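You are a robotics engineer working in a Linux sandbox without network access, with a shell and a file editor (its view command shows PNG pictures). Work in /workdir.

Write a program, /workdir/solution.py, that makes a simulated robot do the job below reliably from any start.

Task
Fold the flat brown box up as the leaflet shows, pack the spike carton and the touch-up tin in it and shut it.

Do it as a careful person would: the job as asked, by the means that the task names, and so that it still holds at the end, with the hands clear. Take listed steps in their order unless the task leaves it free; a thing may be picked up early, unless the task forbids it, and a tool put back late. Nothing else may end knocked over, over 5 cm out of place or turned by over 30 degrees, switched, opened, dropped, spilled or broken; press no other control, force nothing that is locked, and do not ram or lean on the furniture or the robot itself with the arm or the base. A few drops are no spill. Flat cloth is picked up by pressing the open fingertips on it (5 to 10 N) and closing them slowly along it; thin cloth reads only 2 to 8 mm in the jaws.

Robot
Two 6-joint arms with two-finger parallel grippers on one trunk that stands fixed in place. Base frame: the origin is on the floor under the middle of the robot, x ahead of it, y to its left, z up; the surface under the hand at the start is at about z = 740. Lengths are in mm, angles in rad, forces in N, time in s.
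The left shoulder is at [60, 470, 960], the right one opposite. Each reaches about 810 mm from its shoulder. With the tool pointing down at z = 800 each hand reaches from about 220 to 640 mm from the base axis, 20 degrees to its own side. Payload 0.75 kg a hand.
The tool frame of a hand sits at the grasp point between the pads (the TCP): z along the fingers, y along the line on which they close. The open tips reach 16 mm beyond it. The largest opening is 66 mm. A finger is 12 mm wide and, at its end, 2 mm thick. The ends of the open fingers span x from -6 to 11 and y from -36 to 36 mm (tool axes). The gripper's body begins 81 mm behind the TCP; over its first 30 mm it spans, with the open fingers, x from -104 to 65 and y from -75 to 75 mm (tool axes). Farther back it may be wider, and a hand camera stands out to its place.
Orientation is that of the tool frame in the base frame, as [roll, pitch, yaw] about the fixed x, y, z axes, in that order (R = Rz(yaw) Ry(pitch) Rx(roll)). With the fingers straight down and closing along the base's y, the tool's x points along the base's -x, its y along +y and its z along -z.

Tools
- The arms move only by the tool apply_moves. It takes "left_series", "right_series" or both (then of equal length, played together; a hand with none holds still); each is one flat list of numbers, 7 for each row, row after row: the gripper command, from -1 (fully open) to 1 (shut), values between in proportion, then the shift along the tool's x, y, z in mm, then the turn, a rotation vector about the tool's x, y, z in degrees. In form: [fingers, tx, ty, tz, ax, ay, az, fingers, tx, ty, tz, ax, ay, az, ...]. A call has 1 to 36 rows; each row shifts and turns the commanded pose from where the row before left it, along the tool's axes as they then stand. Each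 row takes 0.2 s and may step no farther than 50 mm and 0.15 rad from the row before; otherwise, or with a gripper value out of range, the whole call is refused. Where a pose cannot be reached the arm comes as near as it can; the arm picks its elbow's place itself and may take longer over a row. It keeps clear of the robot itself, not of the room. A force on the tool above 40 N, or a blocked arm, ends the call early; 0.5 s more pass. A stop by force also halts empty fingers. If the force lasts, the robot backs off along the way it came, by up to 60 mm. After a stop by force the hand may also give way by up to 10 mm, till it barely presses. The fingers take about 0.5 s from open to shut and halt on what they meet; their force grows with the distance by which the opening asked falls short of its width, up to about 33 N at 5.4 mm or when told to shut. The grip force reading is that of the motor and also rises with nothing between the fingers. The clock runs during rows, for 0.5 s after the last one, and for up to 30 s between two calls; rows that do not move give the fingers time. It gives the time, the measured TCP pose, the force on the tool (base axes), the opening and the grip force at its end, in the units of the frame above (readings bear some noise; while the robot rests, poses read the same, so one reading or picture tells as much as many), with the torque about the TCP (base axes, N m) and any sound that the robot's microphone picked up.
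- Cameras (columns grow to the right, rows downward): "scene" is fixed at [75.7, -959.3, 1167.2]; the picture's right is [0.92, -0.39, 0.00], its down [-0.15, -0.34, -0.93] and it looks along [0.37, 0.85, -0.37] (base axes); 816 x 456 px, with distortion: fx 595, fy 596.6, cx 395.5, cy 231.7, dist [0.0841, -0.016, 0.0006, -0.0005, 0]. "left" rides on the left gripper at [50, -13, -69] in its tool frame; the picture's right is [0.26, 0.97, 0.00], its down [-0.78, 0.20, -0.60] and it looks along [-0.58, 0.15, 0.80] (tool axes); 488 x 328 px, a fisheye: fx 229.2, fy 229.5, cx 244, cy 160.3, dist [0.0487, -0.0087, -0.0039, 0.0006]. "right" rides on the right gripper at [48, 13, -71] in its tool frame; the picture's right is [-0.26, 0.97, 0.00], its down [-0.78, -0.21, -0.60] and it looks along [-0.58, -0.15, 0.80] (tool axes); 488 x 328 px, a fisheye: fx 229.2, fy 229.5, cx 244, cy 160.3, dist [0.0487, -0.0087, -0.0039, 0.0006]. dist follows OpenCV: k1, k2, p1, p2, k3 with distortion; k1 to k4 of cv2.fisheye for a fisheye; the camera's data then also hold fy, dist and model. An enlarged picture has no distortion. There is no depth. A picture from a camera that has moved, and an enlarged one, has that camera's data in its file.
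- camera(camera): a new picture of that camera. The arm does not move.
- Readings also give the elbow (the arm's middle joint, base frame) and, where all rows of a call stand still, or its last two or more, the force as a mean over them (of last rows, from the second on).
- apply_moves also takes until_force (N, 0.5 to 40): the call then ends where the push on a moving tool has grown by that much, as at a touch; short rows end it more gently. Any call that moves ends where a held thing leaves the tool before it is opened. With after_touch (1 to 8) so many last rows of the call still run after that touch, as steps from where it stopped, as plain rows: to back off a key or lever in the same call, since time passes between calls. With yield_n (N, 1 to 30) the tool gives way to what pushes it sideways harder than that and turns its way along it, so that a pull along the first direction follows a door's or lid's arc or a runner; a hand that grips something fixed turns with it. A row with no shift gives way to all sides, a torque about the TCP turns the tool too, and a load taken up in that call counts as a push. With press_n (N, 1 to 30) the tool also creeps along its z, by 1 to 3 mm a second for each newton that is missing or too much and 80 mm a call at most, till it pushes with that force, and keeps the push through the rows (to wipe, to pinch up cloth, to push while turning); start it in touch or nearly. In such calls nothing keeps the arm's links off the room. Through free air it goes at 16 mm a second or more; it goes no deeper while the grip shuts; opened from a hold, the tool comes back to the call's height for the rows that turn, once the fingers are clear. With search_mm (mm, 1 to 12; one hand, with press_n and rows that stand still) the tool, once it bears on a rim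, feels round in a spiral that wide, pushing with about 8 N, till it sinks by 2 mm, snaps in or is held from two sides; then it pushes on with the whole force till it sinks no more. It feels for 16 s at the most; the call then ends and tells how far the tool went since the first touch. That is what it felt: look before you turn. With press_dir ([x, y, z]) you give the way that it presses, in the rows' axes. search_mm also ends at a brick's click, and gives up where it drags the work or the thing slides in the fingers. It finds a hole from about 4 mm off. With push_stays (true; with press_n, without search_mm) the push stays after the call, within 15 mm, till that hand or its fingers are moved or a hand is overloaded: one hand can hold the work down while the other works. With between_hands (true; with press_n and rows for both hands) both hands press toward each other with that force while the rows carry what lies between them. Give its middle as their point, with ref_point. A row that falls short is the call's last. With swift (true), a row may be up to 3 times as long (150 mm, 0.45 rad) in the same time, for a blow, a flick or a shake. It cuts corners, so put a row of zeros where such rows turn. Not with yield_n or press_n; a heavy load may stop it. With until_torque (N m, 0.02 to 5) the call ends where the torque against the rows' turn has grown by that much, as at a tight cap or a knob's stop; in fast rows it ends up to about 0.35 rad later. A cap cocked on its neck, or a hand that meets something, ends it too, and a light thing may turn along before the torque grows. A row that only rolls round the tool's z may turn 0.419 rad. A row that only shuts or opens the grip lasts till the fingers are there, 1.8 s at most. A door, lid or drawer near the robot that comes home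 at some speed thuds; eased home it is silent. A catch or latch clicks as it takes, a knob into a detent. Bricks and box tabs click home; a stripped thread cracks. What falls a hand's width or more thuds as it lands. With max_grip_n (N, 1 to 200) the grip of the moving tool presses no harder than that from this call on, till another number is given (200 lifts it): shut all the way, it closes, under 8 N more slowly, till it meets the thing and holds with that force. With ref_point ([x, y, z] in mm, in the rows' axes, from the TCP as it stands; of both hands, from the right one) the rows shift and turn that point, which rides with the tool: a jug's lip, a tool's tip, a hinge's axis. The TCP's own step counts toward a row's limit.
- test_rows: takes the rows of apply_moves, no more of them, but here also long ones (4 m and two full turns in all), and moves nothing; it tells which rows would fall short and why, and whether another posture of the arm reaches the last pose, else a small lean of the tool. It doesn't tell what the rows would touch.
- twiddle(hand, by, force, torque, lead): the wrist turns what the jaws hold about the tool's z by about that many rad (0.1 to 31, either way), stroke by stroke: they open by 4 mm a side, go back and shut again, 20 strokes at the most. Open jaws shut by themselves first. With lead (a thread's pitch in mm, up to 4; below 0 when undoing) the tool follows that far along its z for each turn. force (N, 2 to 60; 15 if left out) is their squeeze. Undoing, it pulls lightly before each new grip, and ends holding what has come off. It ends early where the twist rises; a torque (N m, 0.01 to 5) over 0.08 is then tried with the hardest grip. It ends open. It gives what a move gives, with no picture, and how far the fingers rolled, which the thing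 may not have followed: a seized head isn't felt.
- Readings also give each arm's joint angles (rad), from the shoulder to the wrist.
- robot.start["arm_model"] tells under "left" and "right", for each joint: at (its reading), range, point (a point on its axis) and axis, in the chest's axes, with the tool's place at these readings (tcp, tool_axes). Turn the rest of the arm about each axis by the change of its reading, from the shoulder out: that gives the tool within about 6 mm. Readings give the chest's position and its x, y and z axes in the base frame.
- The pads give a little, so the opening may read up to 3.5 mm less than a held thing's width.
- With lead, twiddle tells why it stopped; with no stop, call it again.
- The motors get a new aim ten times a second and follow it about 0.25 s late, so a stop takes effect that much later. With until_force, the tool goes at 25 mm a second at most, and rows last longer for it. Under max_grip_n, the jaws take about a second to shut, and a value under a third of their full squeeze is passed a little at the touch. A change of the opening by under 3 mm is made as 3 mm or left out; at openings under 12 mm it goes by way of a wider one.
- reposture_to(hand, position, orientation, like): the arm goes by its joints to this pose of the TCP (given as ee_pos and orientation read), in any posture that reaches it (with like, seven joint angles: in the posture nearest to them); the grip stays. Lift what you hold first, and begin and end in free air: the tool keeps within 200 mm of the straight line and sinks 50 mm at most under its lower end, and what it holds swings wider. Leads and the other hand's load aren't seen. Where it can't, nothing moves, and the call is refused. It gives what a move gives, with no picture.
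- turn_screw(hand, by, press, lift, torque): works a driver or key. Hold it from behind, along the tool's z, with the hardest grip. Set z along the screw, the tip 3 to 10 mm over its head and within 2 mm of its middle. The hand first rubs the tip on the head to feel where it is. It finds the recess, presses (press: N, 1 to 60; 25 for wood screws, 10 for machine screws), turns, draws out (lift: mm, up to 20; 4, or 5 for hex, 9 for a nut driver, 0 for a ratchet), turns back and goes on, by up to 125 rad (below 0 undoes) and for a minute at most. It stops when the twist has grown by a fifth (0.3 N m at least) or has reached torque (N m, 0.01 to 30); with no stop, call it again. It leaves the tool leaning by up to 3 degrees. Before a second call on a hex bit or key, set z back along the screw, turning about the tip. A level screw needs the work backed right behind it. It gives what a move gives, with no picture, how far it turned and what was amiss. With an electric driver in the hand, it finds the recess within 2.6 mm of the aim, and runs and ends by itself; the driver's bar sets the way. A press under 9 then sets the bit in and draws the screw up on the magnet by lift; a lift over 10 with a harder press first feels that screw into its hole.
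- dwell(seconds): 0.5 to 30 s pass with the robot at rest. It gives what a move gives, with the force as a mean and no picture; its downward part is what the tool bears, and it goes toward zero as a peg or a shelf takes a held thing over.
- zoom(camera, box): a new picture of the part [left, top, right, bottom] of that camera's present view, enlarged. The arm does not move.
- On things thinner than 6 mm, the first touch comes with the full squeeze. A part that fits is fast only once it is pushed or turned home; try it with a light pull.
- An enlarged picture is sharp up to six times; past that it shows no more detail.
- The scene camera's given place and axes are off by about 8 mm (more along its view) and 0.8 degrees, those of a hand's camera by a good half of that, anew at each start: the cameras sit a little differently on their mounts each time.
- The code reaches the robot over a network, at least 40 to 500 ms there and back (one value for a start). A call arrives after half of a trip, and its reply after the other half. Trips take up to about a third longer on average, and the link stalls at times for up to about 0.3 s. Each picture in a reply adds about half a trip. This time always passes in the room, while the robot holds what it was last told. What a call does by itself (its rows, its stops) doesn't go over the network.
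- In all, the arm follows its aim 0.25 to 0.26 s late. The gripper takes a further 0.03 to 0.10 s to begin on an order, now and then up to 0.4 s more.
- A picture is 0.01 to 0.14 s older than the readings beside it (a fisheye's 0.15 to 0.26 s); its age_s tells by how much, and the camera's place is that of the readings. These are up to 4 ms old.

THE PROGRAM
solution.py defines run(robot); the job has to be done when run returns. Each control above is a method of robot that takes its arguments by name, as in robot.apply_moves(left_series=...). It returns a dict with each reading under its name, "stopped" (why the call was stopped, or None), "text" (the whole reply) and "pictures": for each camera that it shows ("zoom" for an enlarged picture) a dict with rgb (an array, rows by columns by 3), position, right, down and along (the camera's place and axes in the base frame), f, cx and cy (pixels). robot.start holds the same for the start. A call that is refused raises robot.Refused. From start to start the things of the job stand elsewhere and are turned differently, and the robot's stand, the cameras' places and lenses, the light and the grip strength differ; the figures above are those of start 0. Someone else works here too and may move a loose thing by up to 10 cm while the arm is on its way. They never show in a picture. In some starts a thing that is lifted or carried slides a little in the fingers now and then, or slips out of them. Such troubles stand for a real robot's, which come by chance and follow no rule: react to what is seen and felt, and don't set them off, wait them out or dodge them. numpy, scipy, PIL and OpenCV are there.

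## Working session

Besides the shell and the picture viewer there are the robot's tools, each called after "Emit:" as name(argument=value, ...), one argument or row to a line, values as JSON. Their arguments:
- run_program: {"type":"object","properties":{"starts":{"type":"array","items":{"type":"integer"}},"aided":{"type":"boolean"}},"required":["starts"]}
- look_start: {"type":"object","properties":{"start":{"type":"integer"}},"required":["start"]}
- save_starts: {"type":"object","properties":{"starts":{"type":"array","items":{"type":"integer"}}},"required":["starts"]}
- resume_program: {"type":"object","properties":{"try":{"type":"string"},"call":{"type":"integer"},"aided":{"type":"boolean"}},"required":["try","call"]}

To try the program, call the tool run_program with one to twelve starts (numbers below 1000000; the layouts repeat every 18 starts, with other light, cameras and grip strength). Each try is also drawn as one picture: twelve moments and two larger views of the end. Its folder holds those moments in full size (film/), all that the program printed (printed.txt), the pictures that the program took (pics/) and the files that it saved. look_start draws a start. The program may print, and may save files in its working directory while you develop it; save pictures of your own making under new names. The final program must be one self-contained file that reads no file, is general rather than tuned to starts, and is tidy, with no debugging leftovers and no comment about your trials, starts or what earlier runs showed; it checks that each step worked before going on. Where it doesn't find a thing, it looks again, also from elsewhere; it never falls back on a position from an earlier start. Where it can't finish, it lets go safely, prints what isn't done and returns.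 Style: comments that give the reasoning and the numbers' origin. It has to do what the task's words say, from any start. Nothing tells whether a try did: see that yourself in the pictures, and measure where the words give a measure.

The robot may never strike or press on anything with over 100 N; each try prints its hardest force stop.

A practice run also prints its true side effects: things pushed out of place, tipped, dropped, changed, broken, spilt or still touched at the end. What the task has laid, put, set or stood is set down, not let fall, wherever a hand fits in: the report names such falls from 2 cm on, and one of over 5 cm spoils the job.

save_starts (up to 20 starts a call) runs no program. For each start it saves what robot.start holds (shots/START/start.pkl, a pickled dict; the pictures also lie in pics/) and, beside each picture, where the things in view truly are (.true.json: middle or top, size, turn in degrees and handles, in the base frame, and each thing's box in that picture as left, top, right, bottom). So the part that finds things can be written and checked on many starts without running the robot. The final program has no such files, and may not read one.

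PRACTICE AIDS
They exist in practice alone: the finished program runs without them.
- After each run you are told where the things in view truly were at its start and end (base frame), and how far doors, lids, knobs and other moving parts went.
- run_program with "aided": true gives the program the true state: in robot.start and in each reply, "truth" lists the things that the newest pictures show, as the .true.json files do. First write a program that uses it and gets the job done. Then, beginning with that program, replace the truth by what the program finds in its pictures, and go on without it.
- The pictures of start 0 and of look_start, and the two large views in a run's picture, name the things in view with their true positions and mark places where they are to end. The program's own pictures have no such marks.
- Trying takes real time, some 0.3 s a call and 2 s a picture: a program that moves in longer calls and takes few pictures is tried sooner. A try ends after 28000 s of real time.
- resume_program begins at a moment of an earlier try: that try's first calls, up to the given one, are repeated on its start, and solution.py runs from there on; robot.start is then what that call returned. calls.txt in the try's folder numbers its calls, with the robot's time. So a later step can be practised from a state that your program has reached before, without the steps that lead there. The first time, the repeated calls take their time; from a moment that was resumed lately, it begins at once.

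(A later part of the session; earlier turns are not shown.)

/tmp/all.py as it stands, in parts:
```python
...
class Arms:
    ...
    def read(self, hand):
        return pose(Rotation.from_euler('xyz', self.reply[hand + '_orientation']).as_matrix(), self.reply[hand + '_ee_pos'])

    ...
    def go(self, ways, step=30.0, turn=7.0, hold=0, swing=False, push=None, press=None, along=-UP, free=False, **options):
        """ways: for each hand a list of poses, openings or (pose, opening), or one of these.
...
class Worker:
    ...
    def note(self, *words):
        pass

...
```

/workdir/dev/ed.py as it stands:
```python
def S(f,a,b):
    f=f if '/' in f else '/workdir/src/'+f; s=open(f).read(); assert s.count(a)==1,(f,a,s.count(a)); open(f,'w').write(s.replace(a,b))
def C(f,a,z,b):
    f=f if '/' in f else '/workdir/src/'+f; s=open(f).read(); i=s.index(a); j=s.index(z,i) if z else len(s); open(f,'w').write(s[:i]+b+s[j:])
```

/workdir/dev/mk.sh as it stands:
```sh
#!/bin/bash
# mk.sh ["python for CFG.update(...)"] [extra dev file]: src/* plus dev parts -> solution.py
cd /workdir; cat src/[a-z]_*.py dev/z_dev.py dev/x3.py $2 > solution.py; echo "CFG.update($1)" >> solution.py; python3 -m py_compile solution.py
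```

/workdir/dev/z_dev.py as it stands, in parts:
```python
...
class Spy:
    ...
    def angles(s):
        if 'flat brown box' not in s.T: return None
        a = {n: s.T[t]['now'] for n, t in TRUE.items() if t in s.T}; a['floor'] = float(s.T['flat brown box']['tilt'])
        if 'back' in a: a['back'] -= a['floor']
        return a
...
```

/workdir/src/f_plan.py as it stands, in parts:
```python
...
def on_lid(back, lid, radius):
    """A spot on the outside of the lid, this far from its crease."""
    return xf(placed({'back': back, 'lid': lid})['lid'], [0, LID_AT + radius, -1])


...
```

```bash
cd /workdir; cat dev/z_dev.py; cat dev/x3.py; cat /tmp/faults.py; cat dev/sum.sh
```

```text
# ================================================================ development only
import pickle, time, traceback
np.set_printoptions(precision=1, suppress=True, linewidth=200)
TRUE = {'front': 'front wall', 'top': 'wall top', 'inner': 'inner wall', 'back': 'back wall', 'lid': 'lid', 'flap': 'lid flap',
        'side+': 'right side', 'side-': 'left side', 'front ear+': 'right front ear', 'front ear-': 'left front ear',
        'back ear+': 'right back ear', 'back ear-': 'left back ear', 'wing+': 'right lid wing', 'wing-': 'left lid wing'}
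SHORT = {'front': 'FW', 'top': 'WT', 'inner': 'IW', 'back': 'BW', 'lid': 'L', 'flap': 'LF', 'side+': 'S+', 'side-': 'S-', 'front ear+': 'fe+', 'front ear-': 'fe-', 'back ear+': 'be+', 'back ear-': 'be-', 'wing+': 'W+', 'wing-': 'W-', 'floor': 'T'}
def log(*a):
    with open('log.txt', 'a') as f: print(*a, file=f)
def I(v): return '(' + ','.join('%d' % round(float(k)) for k in v) + ')'
class Spy:
    def __init__(s, robot):
        s.Refused = robot.Refused
        s.robot, s.start, s.T, s.n, s.shots, s.last, s.rec, s.job = robot, robot.start, {}, 0, [], robot.start, [], None; s.take(robot.start)
    def take(s, r):
        for t in r.get('truth') or []: s.T[t['name'].replace('flat brown box ', '')] = t
    def __getattr__(s, name):
        def call(*a, **k):
            r = getattr(s.robot, name)(*a, **k); s.n += 1; s.take(r)
            if name == 'camera':
                s.shots.append(dict(n=s.n, name=k['camera'], picture=r['pictures'][k['camera']], angles=s.angles(), place=s.place(), T=dict(s.T),
                                    read={q: s.last[q] for q in s.last if q.endswith(('_ee_pos', '_orientation', '_gripper_width'))}))
            elif name != 'zoom':
                s.last = r; A = s.job.arms
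                s.rec.append(dict(n=s.n, r={q: r[q] for q in r if q not in ('pictures', 'truth')}, sent=dict(A.sent), goal=dict(A.goal), load=dict(A.load), frame=A.frame, offset=dict(A.offset),
                                  opts={q: len(v) // 7 if 'series' in q else v for q, v in k.items()}, angles=s.angles(), place=s.place(), items={q: s.T.get(q) for q in (CARTON, TIN)}))
            return r
        return call
    def angles(s):
        if 'flat brown box' not in s.T: return None
        a = {n: s.T[t]['now'] for n, t in TRUE.items() if t in s.T}; a['floor'] = float(s.T['flat brown box']['tilt'])
        if 'back' in a: a['back'] -= a['floor']
        return a
    def place(s):
        b = s.T.get('flat brown box')
        if not b: return None
        if b['tilt'] > 3 and 'back wall' in s.T:
            w = s.T['back wall']; yaw = np.degrees(np.arctan2(w['axis'][1], w['axis'][0]))
            return np.r_[np.array(w['pivot'][:2]) - 81.5 * np.array(cs(yaw + 90)), yaw]
        return np.array([*b['centre'][:2], b['yaw']])
    def save(s): pickle.dump(s.shots, open('shots.pkl', 'wb')); pickle.dump(s.rec, open('rec.pkl', 'wb'))
import glob, copy
CFG = dict(resume=None, stop=None, truth=True, quiet=())
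class Stop(Exception): pass
class Dev(Job):
    def __init__(s, spy):
        s.spy, s.shown, s.states, s.t0 = spy, {}, {}, time.time()
        if CFG['resume']:
            run, n = CFG['resume']; d = (glob.glob(f'/workdir/runs/{run}') or sorted(glob.glob(f'/workdir/runs/{run}_*')))[-1]
            st = pickle.load(open(d + '/states.pkl', 'rb'))[n]; spy.start = st['arms']['reply']; spy.last = spy.start
            Job.__init__(s, spy); spy.n = n; spy.T = st['T']; s.first = CFG.get('first', st['what'])
            s.arms.__dict__.update(st['arms']); s.sight.__dict__.update(st['sight']); s.__dict__.update(st['job'])
        else: Job.__init__(s, spy); s.first = None
    def keep(s, what):
        s.states[s.spy.n] = copy.deepcopy(dict(what=what, T=s.spy.T, arms={k: v for k, v in s.arms.__dict__.items() if k != 'robot'},
            sight={k: v for k, v in s.sight.__dict__.items() if k not in ('robot', 'arms')},
            job={k: v for k, v in s.__dict__.items() if k not in ('spy', 'shown', 'states', 't0', 'arms', 'sight', 'go', 'aim', 'tip', 'first')}))
    def steps(s):
        on = s.first is None
        for step in Job.steps(s):
            on = on or step[0] == s.first
            if step[0] == CFG['stop']: s.keep(step[0]); log(s.spy.n, 'STOP', step[0]); raise Stop()
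            if on: s.what = step[0]; yield step
    def status(s):
        a = s.spy.angles(); out = []
        if a:
            for k, v in a.items():
                if abs(v - s.shown.get(k, 0)) > 1.5: out.append('%s=%d' % (SHORT[k], round(v))); s.shown[k] = v
            p = s.spy.place(); q = s.shown.get('place')
            if q is None or np.hypot(*(p - q)[:2]) > 1.5 or abs((p[2] - q[2] + 180) % 360 - 180) > 0.7:
                out.append('box' + I(p) + ('' if q is None else 'd' + I(place_of(inv(on_table(*q)) @ on_table(*p))))); s.shown['place'] = p
            for name in CARTON, TIN:
                if name in s.spy.T:
                    t = s.spy.T[name]; c = np.r_[t.get('centre', t.get('top')), t.get('yaw', 0) * (name == CARTON), t.get('tilt', 0)]
                    if np.abs(c - s.shown.get(name, 0)).max() > 2: out.append(name[-3:] + I(c)); s.shown[name] = c
        if s.arms.heard != s.shown.get('heard', ''): out.append('HEARD ' + s.arms.heard[len(s.shown.get('heard', '')):]); s.shown['heard'] = s.arms.heard
        return ' '.join(out)
    def note(s, what, *w):
        s.note2(what, *w)
        key = (getattr(s, 'what', ''), what); s.shown[key] = s.shown.get(key, 0) + 1
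        if (*key, s.shown[key]) in CFG.get('fault', ()): raise Trouble('FAULT ' + what)
    def note2(s, what, *w):
        if what == 'step': s.keep(s.what); log('\n%d ==== %s  t=%.0f real=%.0f' % (s.spy.n, s.what, s.arms.reply['t'], time.time() - s.t0)); return
        if what == 'travel' and w[0] >= 8 or not what: return
        if w and isinstance(w[0], ValueError): log(traceback.format_exc()[-900:])
        if what == 'look':
            cams, q = w; x, ang = q.x, q.angles; p = s.spy.place(); a = s.spy.angles()
            txt = '%s %.2f/%d' % (cams, q.share, q.count)
            if p is not None: txt += ' err' + I(np.r_[(x[:3] - p)[:2], (x[2] - p[2] + 180) % 360 - 180])
            txt += ' d' + I(place_of(inv(s.B) @ on_table(*x[:3])))
            if cams != 'left' and cams != 'right': txt += ' [' + ' '.join('%s=%d' % (SHORT[k], round(v)) for k, v in ang.items() if k in s.expected or abs(v - s.angles[k]) > 5) + ']'
            if a: txt += ''.join(' %s%+d' % (SHORT[k], round(v - a[k])) for k, v in ang.items() if k in a and abs(v - a[k]) > 3.5)
        elif what == 'plan':
            how = w[1]; txt = 'm=%.0f ' % w[0]
            if how: txt += how[0] + ''.join(' along%s side%d flip%d' % (I(k.origin[:2]), k.side, k.flip) for k in how if isinstance(k, Across))
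        else:
            txt = ''
            for k in w:
                if isinstance(k, str) and k in HANDS:
                    txt += ' %s%s%s w%d f%s' % (k[0].upper(), I(s.tip(k)), I(s.tip(k) - tip_of(s.aim(k))), round(s.arms.width(k)), I(s.B[:3, :3].T @ s.arms.reply[k + '_ft_force']))
                elif isinstance(k, np.ndarray): txt += ' ' + I(place_of(k) if k.ndim == 2 else k)
                else: txt += ' %.1f' % k if isinstance(k, float) else ' ' + str(k)
        log(s.spy.n, what, txt.strip(), '|', s.status())
    def begin(s):
        if not CFG['resume']:
            Job.begin(s); log('begin', I(place_of(s.B)), {k[-3:]: I(place_of(T)) for k, T in s.items.items()}, '|', s.status())
        if CFG.get('hook'): CFG['hook'](s)
def run(robot):
    spy = Spy(robot); J = Dev(spy); spy.job = J
    import builtins; globals()['print'] = lambda *a, **k: builtins.print(*a, **k) if k else log('RESULT' if not a[0].startswith('Once') else 'AGAIN', *a)
    try: J.work(); log('DONE', J.status())
    except Stop: pass
    except Exception: log(traceback.format_exc()[-1200:])
    spy.n in J.states or J.keep('end'); log('end n=%d t=%.0f real=%.0f' % (spy.n, J.arms.reply['t'], time.time() - J.t0))
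    pickle.dump(J.states, open('states.pkl', 'wb')); spy.save()
def hook(s):
    x=s.B[0,3]; y=s.B[1,3]
    if y>-20: CFG['fault']=[('near side','over',1),('back ear+','grip',1),('front bent','under',1),('front wall','pinch',1),('wing+','lifted',1),('spike carton','there',1),('lid shut','tuck',3)]
    elif y>-100: CFG['fault']=[('far side','lifted',1),('front ear-','over',1),('front bent','raised',1),('front wall','.',8),('back wall','tray',4),('lid up','grip',1),('touch-up tin','lift',1),('lid shut','let go',1)]
    else: CFG['fault']=[('near side','slid',2),('front wall','.',14),('tabs','press',2),('back wall','tray',7),('flap','over',1),('touch-up tin','there',1),('lid shut','close',2)]
#!/bin/bash
# sum.sh RUN: one line per start
for d in $(ls -d /workdir/runs/$1_*/ | sort -V); do echo -n "$(basename $d): "; grep -E "====|trouble|^end|Error|Trouble:|^RESULT|lost|stuck|moved" $d/log.txt | sed -E 's/ +t=[0-9]+ real=[0-9]+$//; s/^[0-9]+ ==== //; s/ \|.*//; s/\(the readings.*//; s/ side//; s/back ear/be/; s/front ear/fe/; s/spike //; s/touch-up //; s/stopped in row [0-9]+ //; s/the force on the tool passed its limit at//' | cut -c1-90 | tr '\n' ';'; echo; done
```

```bash
cd /workdir; python3 - <<'P'
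exec(open('/workdir/dev/ed.py').read())
S('k_job.py',"""        self.note('close', rear)
        self.go({rear: [fork_at(on_lid(90, lid, 58))""","""        self.note('close', rear)
        # Both creases are bent now. If the flap doesn't catch, the lid springs back to 0.55 of that.
        self.angles.update(back=48, lid=34)
        self.go({rear: [fork_at(on_lid(90, lid, 58))""")
P
grep -n "====" runs/098_start111/log.txt | tail -8; tail -40 runs/098_start111/log.txt | cut -c1-220
```

```text
276:536 ==== wing-  t=1051 real=1139
290:563 ==== flap  t=1124 real=1203
302:588 ==== lid up  t=1187 real=1266
310:603 ==== tabs again  t=1224 real=1306
319:619 ==== spike carton  t=1264 real=1343
334:658 ==== spike carton  t=1340 real=1421
346:678 ==== touch-up tin  t=1380 real=1453
358:700 ==== lid shut  t=1415 real=1479
678 plan m=22 left | 
678 carry touch-up tin L(-26,14,89)(-1,1,3) w60 f(-1,1,-4) (366,8,0) | 
684 item touch-up tin (343,303,0) | 
688 item touch-up tin (343,303,0) | 
691 felt L(47,-280,10)(-4,3,0) w66 f(-1,1,3) | 
693 grip L(48,-281,10)(-2,2,-1) w52 f(0,0,0) | tin(345,300,751,0,0)
694 lift L(48,-281,24)(-3,2,1) w52 f(-1,0,-5) | tin(346,300,764,0,0)
695 there L(33,14,70)(-2,2,-5) w52 f(5,-8,-1) | tin(368,6,810,0,1)
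697 down L(34,11,13)(-1,-1,0) w52 f(-1,4,4) | tin(367,9,754,0,0)
700 item touch-up tin (365,9,0) | 

700 ==== lid shut  t=1415 real=1479
700 plan m=34 right | 
703 look left 1.00/98 err(-2,0,0) d(0,0,0) IW-4 be+-4 | 
705 ready L(-3,-85,43)(-3,2,1) w0 f(3,-2,2) R(-4,305,42)(-2,-1,-3) w66 f(0,0,1) | 
707 close R(-5,73,82)(-3,3,2) w66 f(4,6,4) | BW=90 L=34 be+=90 be-=90 box(405,22,-179)d(-2,-1,0)
708 close R(-4,57,66)(-2,0,3) w66 f(3,5,3) | L=57
709 up L(1,-79,124)(1,0,-1) w0 f(4,-4,1) R(-4,56,65)(-2,-1,3) w66 f(3,4,3) | 
710 tuck L(-1,-71,109)(-1,1,-1) w0 f(4,-5,3) R(-3,54,63)(-1,-3,0) w66 f(1,4,4) | L=60 LF=84
711 tuck L(-1,-65,108)(-1,1,3) w0 f(4,-7,3) R(-1,53,62)(1,-4,-1) w66 f(-4,0,1) | L=63 LF=96 box(403,23,-179)d(2,-1,0)
712 tuck L(2,-58,100)(2,4,3) w0 f(0,-5,2) R(0,53,61)(2,-4,1) w66 f(-3,3,4) | BW=88 L=64 LF=116
712 trouble FAULT tuck | 
726 items (422,18,-90) (362,15,0) | BW=48 L=34 LF=64 be+=86 be-=86 box(399,28,-180)d(4,-5,-1) ton(424,19,753,-91,0) tin(363,16,753,0,0)
726 look survey 0.67/1349 err(0,2,1) d(2,-9,-1) [BW=57 L=0 LF=60] IW-4 BW+9 L-34 LF-4 be+-7 be--6 | 
730 look first 0.38/377 err(-4,3,3) d(4,-1,2) [T=82 BW=96 L=77 LF=13 S-=94] T+82 IW-4 BW+48 L+43 LF-52 be+-7 S-+5 be--6 | 
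730 look all 0.65/383 err(-3,2,2) d(2,0,2) [FW=46 WT=94 IW=15 BW=40 L=67 LF=108 fe+=69 be+=128 W+=116 S-=93 fe-=74 be-=99 W-=120] T+5 FW-43 WT+9 IW-79 BW-8 L+33 LF+44 S++5 fe+-20 be++41 W++17 S-+4 fe--16 be-+13 W-+21 | 
RESULT Looking again from elsewhere: the box is not where it was
744 items (423,17,-90) None | 
744 look survey 0.72/777 err(0,1,0) d(0,1,0) [BW=60 L=0 LF=60 W-=93] IW-4 BW+12 L-34 LF-4 be+-7 be--6 W--6 | 
748 look first 0.42/387 err(-3,3,2) d(3,-2,2) [T=82 BW=96 L=77 LF=13 S-=94] T+82 IW-4 BW+48 L+43 LF-52 be+-7 S-+5 be--6 | 
748 look all 0.42/387 err(-3,3,2) d(3,-2,2) [T=82 BW=96 L=77 LF=13 S-=94] T+82 IW-4 BW+48 L+43 LF-52 be+-7 S-+5 be--6 | 
RESULT Looking again from elsewhere: the box is not where it was
762 items (424,19,-88) (363,14,0) | 
762 look survey 0.78/1283 err(-1,3,1) d(1,-1,1) [BW=56 L=0 LF=60] IW-4 BW+8 L-34 LF-4 be+-7 be--6 | 
766 look first 0.38/368 err(-4,2,3) d(3,1,2) [T=82 BW=96 L=77 LF=14 S-=94] T+82 IW-4 BW+48 L+43 LF-50 be+-7 S-+5 be--6 | 
766 look all 0.64/376 err(-3,3,3) d(2,0,2) [FW=48 WT=94 IW=7 BW=40 L=66 LF=108 fe+=70 be+=126 W+=116 fe-=70 be-=131 W-=120] T+5 FW-42 WT+9 IW-86 BW-8 L+31 LF+44 S++5 fe+-20 be++40 W++17 fe--20 be-+44 W-+21 | 
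RESULT Looking again from elsewhere: the box is not where it was
RESULT Stopped: the box is not to be seen. Not done: lid shut
DONE 
end n=770 t=1653 real=1828
```

```bash
cd /workdir; dev/mk.sh "resume=('098_start111',700),fault=[('lid shut','tuck',3)]"
```

```text
(no output)
```

Emit:
resume_program(
  try="098_start111",
  call=700,
  aided=true,
)

```text
start 111: the program ran to its end; ended at 1573 s after 61 calls; force stops 0; side effects: none; picture: runs/099_start111/film.png
truly, at the start (base frame, mm): flat brown box middle [442.0, 9.0, 742.0], turned -164.0 degrees; spike carton middle [620.0, 271.0, 750.0], turned 24.0 degrees; flat brown box inside top [442.0, 8.0, 743.0], turned -164.0 degrees; touch-up tin middle [347.0, 264.0, 750.0], turned 120.0 degrees; flat brown box right side middle [333.0, -23.0, 742.0], turned to -0.0 degrees (shut 90.0, open 0.0); flat brown box right back ear middle [364.0, -126.0, 742.0], turned to -0.0 degrees (shut 90.0, open 0.0); flat brown box inner wall middle [395.0, 170.0, 742.0], turned to 0.0 degrees (shut 90.0, open 0.0); flat brown box right front ear middle [303.0, 81.0, 742.0], turned to -0.0 degrees (shut 90.0, open 0.0); flat brown box back wall middle [473.0, -94.0, 742.0], turned to -0.1 degrees (shut 90.0, open 0.0); flat brown box wall top middle [403.0, 142.0, 742.0], turned to -0.0 degrees (shut 90.0, open 0.0); flat brown box front wall middle [411.0, 113.0, 742.0], turned to 0.0 degrees (shut 90.0, open 0.0); flat brown box right lid wing middle [404.0, -225.0, 741.0], turned to -0.0 degrees (shut 90.0, open 0.0); flat brown box left front ear middle [520.0, 144.0, 742.0], turned to -0.0 degrees (shut 90.0, open 0.0); flat brown box left side middle [551.0, 41.0, 742.0], turned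 to -0.0 degrees (shut 90.0, open 0.0); flat brown box lid middle [502.0, -193.0, 741.0], turned to 0.1 degrees (shut 90.0, open 0.0); flat brown box left back ear middle [581.0, -62.0, 742.0], turned to -0.0 degrees (shut 90.0, open 0.0)
truly, at the end (base frame, mm): flat brown box middle [402.0, 24.0, 741.0], turned -179.0 degrees; blue spike middle [501.0, -405.0, 785.0], turned -90.0 degrees; blue spike middle [551.0, -405.0, 785.0], turned -90.0 degrees; blue spike middle [603.0, -405.0, 785.0], turned -90.0 degrees; drilled block middle [578.0, -405.0, 760.0], turned -90.0 degrees; flat brown box wall top middle [401.0, 103.0, 795.0], turned to 85.2 degrees (shut 90.0, open 0.0); flat brown box front wall middle [401.0, 106.0, 768.0], turned to 89.5 degrees (shut 90.0, open 0.0); flat brown box right front ear middle [343.0, 101.0, 768.0], turned to 89.6 degrees (shut 90.0, open 0.0); flat brown box inner wall middle [401.0, 99.0, 769.0], turned to 94.0 degrees (shut 90.0, open 0.0); blue spike middle [657.0, -405.0, 785.0], turned -90.0 degrees; flat brown box back wall middle [404.0, -58.0, 768.0], turned to 87.8 degrees (shut 90.0, open 0.0); flat brown box lid middle [403.0, 17.0, 791.0], turned to 94.7 degrees (shut 90.0, open 0.0); flat brown box right side middle [316.0, 22.0, 768.0], turned to 89.7 degrees (shut 90.0, open 0.0); flat brown box right lid wing middle [323.0, 18.0, 771.0], turned to 98.1 degrees (shut 90.0, open 0.0); flat brown box left side middle [489.0, 26.0, 768.0], turned to 89.7 degrees (shut 90.0, open 0.0); short shutter middle [548.0, -700.0, 806.0], turned -90.0 degrees
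truly, parts that move: flat brown box right side turns from 90 (shut) to 0 (open) degrees: -0 at the start, -0 to 161.1 on the way, 89.7 at the end; flat brown box right back ear turns from 90 (shut) to 0 (open) degrees: -0 at the start, -78.7 to 141.2 on the way, 89.5 at the end; flat brown box inner wall turns from 90 (shut) to 0 (open) degrees: 0 at the start, -1.2 to 110.6 on the way, 94 at the end; flat brown box right front ear turns from 90 (shut) to 0 (open) degrees: -0 at the start, -78.7 to 137.6 on the way, 89.6 at the end; flat brown box back wall turns from 90 (shut) to 0 (open) degrees: -0.1 at the start, -1.6 to 90.5 on the way, 87.8 at the end; flat brown box wall top turns from 90 (shut) to 0 (open) degrees: -0 at the start, -1.1 to 97.4 on the way, 85.2 at the end; flat brown box front wall turns from 90 (shut) to 0 (open) degrees: 0 at the start, -0.5 to 91.7 on the way, 89.5 at the end; flat brown box right lid wing turns from 90 (shut) to 0 (open) degrees: -0 at the start, -0 to 172 on the way, 98.1 at the end
```

```bash
cd /workdir; cat runs/099_start111/log.txt | cut -c1-200
```

```text
700 ==== lid shut  t=1415 real=0
700 plan m=34 right | FW=90 WT=85 IW=94 BW=28 LF=62 S+=89 S-=89 fe+=90 fe-=90 be+=83 be-=83 W+=99 W-=99 box(403,21,-179) ton(428,12,753,-90,0) tin(367,9,753,0,0) HEARD click, click
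703 look left 1.00/79 err(-2,0,1) d(0,0,0) IW-4 be+-4 | 
705 ready L(0,-86,42)(0,1,0) w0 f(4,-3,2) R(-4,306,42)(-2,0,-3) w66 f(-1,0,2) | 
707 close R(-5,72,83)(-3,3,2) w66 f(4,5,4) | BW=90 L=34 be+=90 be-=90
708 close R(-4,57,65)(-2,0,2) w66 f(3,5,5) | L=57
709 up L(1,-79,125)(1,0,-1) w0 f(4,-3,1) R(-4,56,65)(-2,-1,2) w66 f(4,3,3) | 
710 tuck L(-1,-72,110)(-1,0,0) w0 f(4,-6,3) R(-3,55,63)(-1,-2,0) w66 f(4,5,4) | L=61 LF=81 box(404,23,-179)d(-1,-2,0)
711 tuck L(0,-65,107)(0,2,2) w0 f(3,-6,2) R(-2,52,63)(0,-5,0) w66 f(-3,2,3) | LF=98 ton(428,15,753,-90,0)
712 tuck L(2,-59,98)(2,3,1) w0 f(3,-6,3) R(-1,52,63)(1,-5,2) w66 f(-3,2,2) | BW=89 L=63 LF=115 box(402,24,-179)d(2,-1,0) tin(367,12,753,0,0)
712 trouble FAULT tuck | 
726 items (423,21,-90) (362,19,0) | BW=48 L=34 LF=64 be+=86 be-=86 box(400,29,-180)d(2,-5,-1) ton(425,19,753,-91,0) tin(364,16,753,0,0)
726 look survey 0.99/1465 err(0,2,1) d(1,-10,-1) [BW=46 L=36 LF=62] IW-4 be+-7 be--6 W-+4 | 
730 look all 1.00/562 err(-2,-1,1) d(2,3,1) [BW=48 L=34 LF=71] IW-4 LF+7 be+-7 be--6 | 
AGAIN Once more, lid shut: FAULT tuck

730 ==== lid shut  t=1479 real=86
730 plan m=33 right | 
732 look left 1.00/77 err(-2,-1,2) d(0,0,0) IW-4 LF+7 be+-7 be--6 | 
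734 ready L(-1,-85,41)(-1,2,-1) w0 f(4,-3,4) R(-1,273,98)(1,9,-2) w66 f(-5,-2,-2) | 
736 close R(0,69,78)(2,0,-2) w66 f(4,4,3) | BW=82 L=54 be+=89 be-=89
737 close R(-1,57,65)(1,0,2) w66 f(4,4,3) | BW=88 L=62 box(400,27,-180)d(0,2,0)
738 up L(2,-80,123)(2,-1,-1) w0 f(4,-3,1) R(-1,56,65)(1,-1,2) w66 f(3,3,2) | 
739 tuck L(-1,-70,110)(-1,2,0) w0 f(5,-4,2) R(-1,55,61)(1,-2,-1) w66 f(5,5,4) | BW=90 LF=72
740 tuck L(-1,-66,106)(-1,0,1) w0 f(4,-6,2) R(-1,55,61)(1,-1,-2) w66 f(3,4,0) | L=64 LF=86
741 tuck L(2,-58,100)(2,4,3) w0 f(3,-6,2) R(-1,55,62)(1,-2,1) w66 f(3,6,0) | LF=112
742 tuck L(7,-61,84)(7,3,-1) w0 f(-2,-1,2) R(-1,53,63)(1,-4,7) w66 f(2,5,5) | L=61 box(400,30,-179)d(0,-3,1)
743 tuck L(3,-68,68)(3,-2,-3) w0 f(3,-2,2) R(-2,52,54)(0,-5,4) w66 f(-1,1,5) | L=69 LF=110 ton(425,22,753,-90,0)
744 tuck L(1,-68,59)(1,0,-3) w0 f(4,-5,2) R(-2,54,48)(0,-3,2) w66 f(0,0,6) | BW=86 L=79 LF=104
745 let go L(-11,-91,71)(-11,-5,5) w0 f(-5,4,-5) R(-5,62,43)(-3,5,-4) w66 f(1,-2,4) | L=85 LF=92 box(402,25,-179)d(-2,5,0) ton(428,16,753,-90,0) tin(366,12,753,0,0)
748 press L(2,-49,58)(1,-2,0) w0 f(0,0,4) | L=92 LF=88
749 press L(3,-49,50)(2,-3,0) w0 f(0,-1,8) | L=95 LF=85
758 look all 0.99/695 err(0,1,1) d(-4,3,0) [BW=86 L=97 LF=69] IW-4 LF-16 be+-8 W++4 be--7 | 
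RESULT The box is packed and shut.
DONE 
end n=761 t=1573 real=183
```

View /workdir/runs/099_start111/film.png

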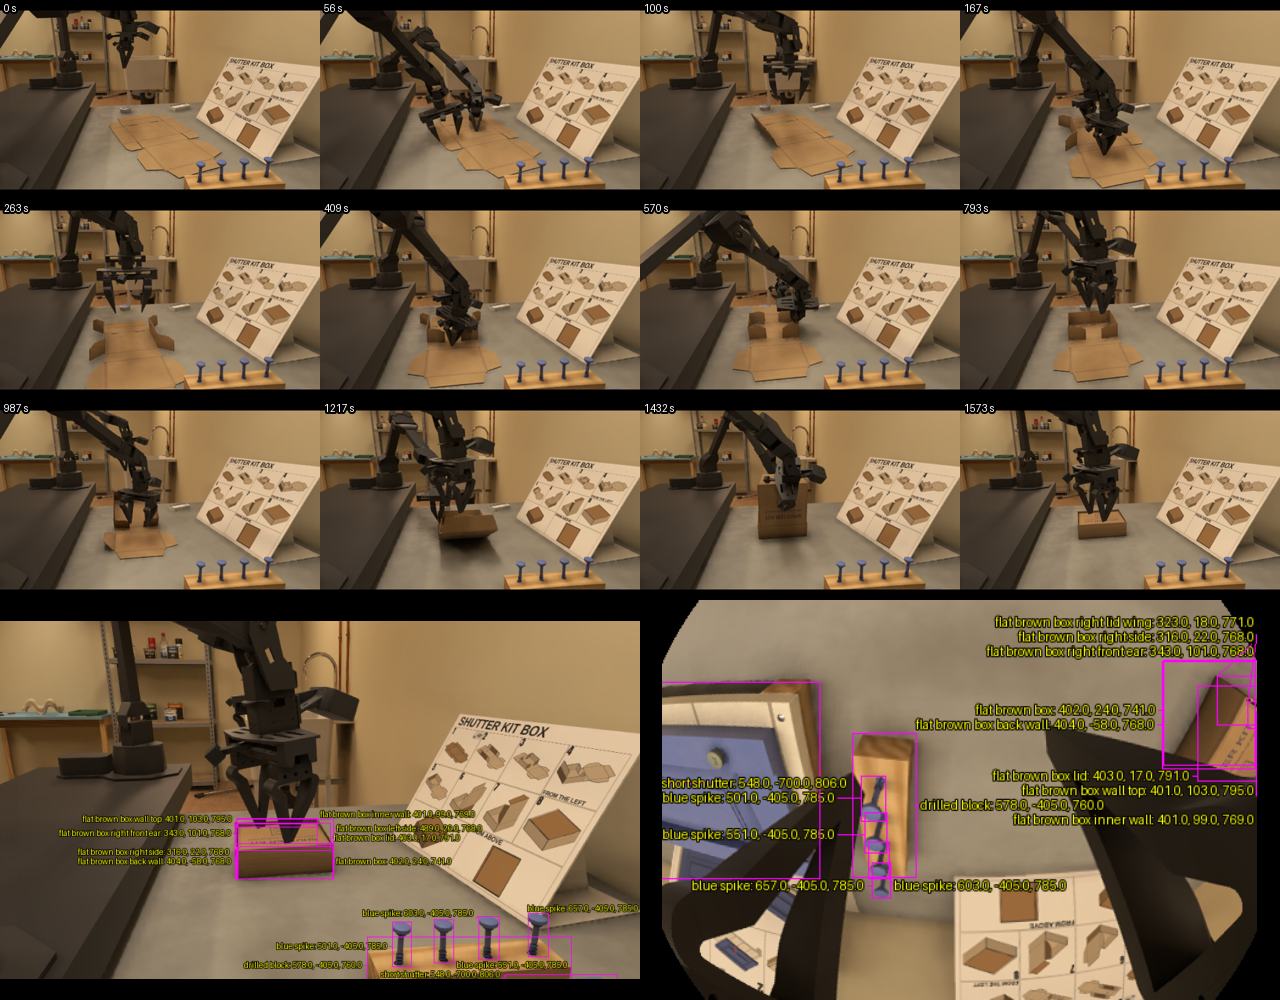

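```bash
cd /workdir; cat /tmp/fr.py | head -40; python3 /tmp/fr.py | tail -62 | cut -c1-170
```

```text
import pickle,glob,re,sys
import numpy as np
rows=[]
for d in sorted(glob.glob('runs/08[3-9]_*')+glob.glob('runs/09[0-8]_*')):
    try: txt=open(d+'/log.txt').read(); rec={e['n']:e for e in pickle.load(open(d+'/rec.pkl','rb'))}; st=pickle.load(open(d+'/states.pkl','rb'))
    except Exception: continue
    m=re.search(r'==== front wall .*?(?=\n\d+ ====|\Z)',txt,re.S)
    if not m or 'FAULT' in m[0]: continue
    L=re.findall(r'\n(\d+) \. (\w)\(([-\d,]+)\)\(([-\d,]+)\) w\d+ f\(([-\d,]+)\)',m[0])
    if len(L)<13: continue
    A=lambda k:rec[int(L[k][0])]['angles']
    at=lambda what:next((st[n]['T'] for n in sorted(st) if st[n]['what'].startswith(what)),None)
    sd=lambda T:'%.0f,%.0f'%(T['right side']['now'],T['left side']['now']) if T else '-'
    s=lambda k:'%.0f,%.0f'%(A(k)['side+'],A(k)['side-']); e=lambda k:'%.0f,%.0f'%(A(k)['front ear+'],A(k)['front ear-'])
    rows.append((round(A(9)['top']),d[5:].replace('start',''),L[0][1],'sides: pre-ears',sd(at('back ear')),'pre-fe',sd(at('front ear')),'pre-prise',sd(at('front bent')),'pre-front',sd(at('front wall')),'k5',s(5),'k6',s(6),'k7',s(7),'| ears k0',e(0),'k5',e(5),'k6',e(6),'k7',e(7),'k8',e(8)))
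rows.sort()
for r in rows[:7]+rows[7::5]: print(*[x for x in r if x not in ('sides: pre-ears','pre-fe','pre-prise','pre-front','k5','k6','k7','k8')])
49 084_49 L 86,95 87,88 87,90 85,89 82,85 82,85 82,85 | ears k0 81,81 89,89 96,101 104,114 104,114
61 087_59 L 92,95 91,88 88,90 85,89 83,85 83,85 82,84 | ears k0 80,81 90,90 102,108 107,118 109,117
62 089_75 L 92,95 91,87 90,87 86,88 84,85 84,84 84,84 | ears k0 80,80 90,90 103,104 108,110 108,110
63 083_12 L 92,95 90,88 90,89 86,89 84,85 84,85 84,85 | ears k0 81,81 89,90 99,101 106,110 106,110
64 092_1004 L 93,95 92,87 90,90 86,88 84,85 84,85 84,85 | ears k0 81,80 90,90 104,106 107,108 105,107
71 089_84 L 92,95 90,87 90,90 86,90 85,87 85,87 85,87 | ears k0 82,83 90,90 91,90 92,91 94,93
74 084_41 L 92,95 92,88 91,89 87,89 85,85 85,85 85,85 | ears k0 82,81 90,90 96,97 103,105 104,106
74 089_85 L 92,95 91,88 91,88 87,89 85,86 85,86 85,85 | ears k0 82,81 89,89 91,90 97,98 101,103
76 085_25 L 91,95 91,88 90,89 85,90 83,86 83,86 83,86 | ears k0 80,82 89,89 91,90 92,95 96,103
77 083_17 L 94,95 91,88 90,89 87,90 85,87 85,87 85,87 | ears k0 82,83 90,90 91,90 92,91 93,92
77 092_1011 L 93,95 90,88 90,89 86,89 84,86 84,86 84,85 | ears k0 80,81 90,90 96,98 100,104 103,107
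79 084_44 R 94,92 87,91 89,90 90,86 86,84 86,84 86,84 | ears k0 82,81 89,89 90,91 94,93 96,95
80 087_64 R 95,93 89,91 88,90 90,87 87,85 87,85 86,85 | ears k0 83,81 90,90 91,91 95,93 95,94
82 089_83 R 95,93 89,91 87,91 90,86 88,84 88,84 87,84 | ears k0 84,81 90,90 90,91 93,93 93,94
84 087_54 L 94,94 91,89 91,89 87,90 85,87 85,87 85,86 | ears k0 82,83 90,90 91,90 92,93 94,94
85 089_79 L 91,95 91,87 90,90 86,90 84,86 84,86 84,86 | ears k0 81,82 89,89 91,91 96,101 96,102
```

```bash
cd /workdir; awk '/==== front bent/,/==== back wall/' runs/092_start1004/log.txt | cut -c1-190 | head -70; sed -n '/^def plan_prise/,/^def plan_lock/p' src/f_plan.py src/i_plan2.py
```

```text
232 ==== front bent  t=481 real=386
232 plan m=34 left along(-58,-82) side0 flip1 | 
234 look left 0.94/99 err(3,-3,0) d(0,0,0) | 
237 grip R(-84,-28,34)(1,2,-1) w2 f(2,3,5) | box(362,-4,-179)d(1,-1,-1)
238 raised L(-59,-170,21)(1,-1,-2) w66 f(4,-2,2) R(-83,-26,55)(2,-1,-4) w2 f(-9,-6,-4) | BW=-4 L=2 S-=88 T=6 box(360,-3,-179)d(2,-2,0)
239 under L(-61,-142,23)(-1,1,-1) w66 f(4,-2,1) | 
241 down L(-62,-142,22)(-2,1,-1) w66 f(2,-2,3) R(-83,-26,34)(2,4,0) w2 f(-1,0,13) | FW=9 WT=5 IW=4 BW=0 L=0 T=0 box(360,-6,-179)d(0,3,0)
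242 . L(-62,-135,38)(-2,1,2) w66 f(-1,-2,-5) | FW=14 WT=9 IW=8
243 . L(-62,-127,54)(-2,2,3) w66 f(-1,-2,-5) | FW=22
244 . L(-62,-117,68)(-2,1,1) w66 f(0,-2,-5) | FW=32 S+=88
245 . L(-61,-104,81)(-1,1,1) w66 f(-3,-1,-6) | FW=47 WT=7 IW=5 fe+=84 fe-=85
246 held L(-61,-102,82)(-1,3,3) w66 f(-2,0,-5) R(-83,-26,34)(2,4,-1) w2 f(0,1,14) | FW=49
253 look all 0.99/615 err(2,-4,0) d(3,1,-1) [FW=26 WT=0 IW=0] | FW=24 WT=1 IW=1 fe+=81 fe-=80

253 ==== front wall  t=522 real=421
253 plan m=14 left along(-10,-82) side20 flip1 | 
255 look left 0.92/103 err(2,-4,-1) d(0,0,0) | 
258 hold R(-5,23,5)(6,5,-1) w0 f(2,4,24) | 
260 . L(-14,-128,23)(3,9,1) w66 f(4,-3,2) | 
261 . L(-13,-115,30)(4,6,-2) w66 f(3,-3,-1) | FW=32
262 . L(-12,-95,44)(5,7,0) w66 f(5,-5,1) | FW=43 WT=5 IW=4 S+=85 fe-=82
263 . L(-11,-83,58)(5,4,-2) w60 f(5,-6,0) | FW=60 IW=2 S-=85 fe+=85 fe-=85
264 . L(-9,-75,75)(6,3,-5) w50 f(-1,-1,-6) | FW=76 WT=2 fe+=87 fe-=88
265 . L(-10,-60,84)(5,5,-2) w45 f(5,-6,0) | FW=90 fe+=90 fe-=90
266 . L(-10,-51,83)(4,4,-4) w46 f(6,-13,3) | FW=92 WT=15 IW=10 fe+=104 fe-=106
267 . L(-10,-44,79)(5,2,-4) w46 f(5,-14,2) | WT=34 fe+=107 fe-=108
268 . L(-9,-32,78)(6,6,-1) w45 f(3,-10,4) | WT=54 fe+=105
269 . L(-8,-29,67)(7,3,-4) w44 f(5,-5,11) | WT=64 IW=26 fe+=101 fe-=101
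270 . L(-9,-28,61)(5,2,-2) w45 f(6,-7,15) | WT=56 IW=49 fe+=99 fe-=99
271 . L(-8,-37,56)(6,4,-7) w44 f(-4,10,1) | FW=86 WT=72 IW=52 S+=87 S-=87 fe+=89 fe-=89
272 . L(-8,-44,61)(7,7,-2) w43 f(-4,11,5) | IW=47
274 back L(-17,-151,50)(0,1,-1) w50 f(4,-2,2) | FW=51 WT=40 IW=26 fe+=85 fe-=85
275 . L(-15,-86,51)(2,6,1) w50 f(3,-4,2) | FW=83 WT=52 IW=30 fe+=89 fe-=89
276 . L(-15,-74,51)(3,6,0) w50 f(4,-4,2) | FW=89
277 . L(-15,-65,51)(3,6,0) w50 f(3,-4,3) | 
278 . L(-12,-64,41)(4,3,-4) w50 f(5,-3,3) | WT=64 IW=39
279 . L(-11,-60,35)(4,4,-3) w50 f(5,-4,3) | WT=70 IW=44
280 . L(-11,-64,26)(2,1,-4) w42 f(5,-3,5) | WT=86 IW=47 S+=89 S-=89
281 . L(-11,-65,15)(2,1,-3) w36 f(4,-5,4) | WT=96 IW=50
282 . L(-11,-68,4)(1,1,-5) w30 f(5,-6,5) | IW=60
283 . L(-11,-70,4)(1,2,-4) w26 f(-9,9,0) | IW=64
284 pinch L(-10,-79,6)(2,5,-6) w8 f(-10,14,-7) | WT=71 IW=110 box(361,-4,-179)d(-1,-2,0)
285 eased L(-9,-79,6)(3,4,-6) w9 f(-9,14,-8) | 
286 drag L(-9,-79,5)(3,4,0) w9 f(4,-1,11) | WT=72
287 drag L(-9,-79,4)(2,4,0) w9 f(6,-2,18) | WT=80 IW=100 HEARD click, click
289 open L(-14,-84,4)(-2,0,0) w40 f(-1,1,1) | 
297 look all 1.00/746 err(3,-4,0) d(0,-2,0) [FW=90 WT=79 IW=108 fe+=82 fe-=80] IW+9 fe+-7 fe--10 | 

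297 ==== tabs  t=610 real=491
297 plan m=30 left | 
299 look left 0.98/125 err(3,-4,0) d(0,0,0) IW+10 fe+-6 fe--7 | 
301 press L(2,-61,53)(2,-1,0) w0 f(0,0,7) | 
302 press L(2,-63,53)(2,-2,0) w0 f(0,1,10) | 
303 press L(2,-63,53)(2,-3,0) w0 f(1,3,14) | WT=82 IW=97 BW=-2
304 press L(2,-64,51)(3,-4,0) w0 f(-1,2,20) | WT=91 IW=88 T=2
312 look all 1.00/672 err(3,-3,-1) d(1,-3,0) [] WT-4 IW+4 | WT=93 IW=86 BW=0 T=0 box(359,-1,-178)d(2,-3,1)

312 ==== back wall  t=645 real=513
def plan_prise(B, angles, things):
    """One hand grips a side; the other works on the front wall's edge near that side, lest the tray twist."""
    hand, best = 'left' if B[1, 1] < 0 else 'right', (-15.0, None)
    for sx in 1, -1:
        ways = [Across('front', -58 * sx, side, flip) for side in (0, -10, 10, -20, 20) for flip in (1, -1)]
        keys = lambda at: [at(114, 3, 36), at(87, 4, 36), at(51, 60, 36)]
        m, front = alone(B, [(abs(at.side) / 4, keys(at), at) for at in ways], np.zeros((0, 3)), things, [hand])
        if front:
            taken = np.vstack([body(hand, B @ T, opening) for T, opening in keys(front[1])])
            for y, tilt, flip in product((-30, 0), (0, -12, -24, -36), (1, -1)):
                grip = side_grip(sx, y, tilt, flip)
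                k, balls = margin(OTHER[hand], [(B @ grip, 40), (B @ rise(grip, 30), 40)], things)
                if k > best[0]:
                    best = max(best, (min(m, k, gap(balls, taken) - 10), (*front, grip)), key=lambda entry: entry[0])
    return best


def plan_front(B, angles, things):
    keys = [(124, 6, 30, 66), (33, 52, 24, 60), (-30, 57, 20, 45),
            (85, 105, 40, 50), (90, 37, 40, 50), (7, 37, 40, 50), (2, 10, 0, 30)]
    ways = [(abs(side) / 4 + abs(along) / 4, Across('front', along, side, flip))
            for along in (-10, 0, 10) for side in (-20, -10, 0, 10, 20) for flip in (1, -1)]
    spots = lambda at: [(0, at.behind(100)), (1, at.behind(100, 30)), (1, at.behind(100, -30))]
    return pair(B, [(cost, [at(*key) for key in keys], at) for cost, at in ways], spots, card({**angles, 'front': 90}), things)


def alone(B, options, points, things, hands=HANDS, skip=TIPS):
    """Picks hand and option, as `pair` does, for work that takes one hand."""
    best, points = (-15.0, None), np.vstack([xf(B, points), things])
    for cost, keys, option in options:
        for hand in hands:
            m = margin(hand, [(B @ T, opening) for T, opening in keys], points, skip)[0] - cost
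            if m > best[0]:
                best = m, (hand, option)
    return best


def from_front(y, z, tilt, swing, flip):
    """A shut hand in the box's middle plane that leans in from the front, swung aside by `swing`."""
    return tip_pose([0, y, z], rot([0, 1, 0], swing) @ lean([0, 1], tilt), [0, flip, 0])


def plan_lock(B, angles, things):
```

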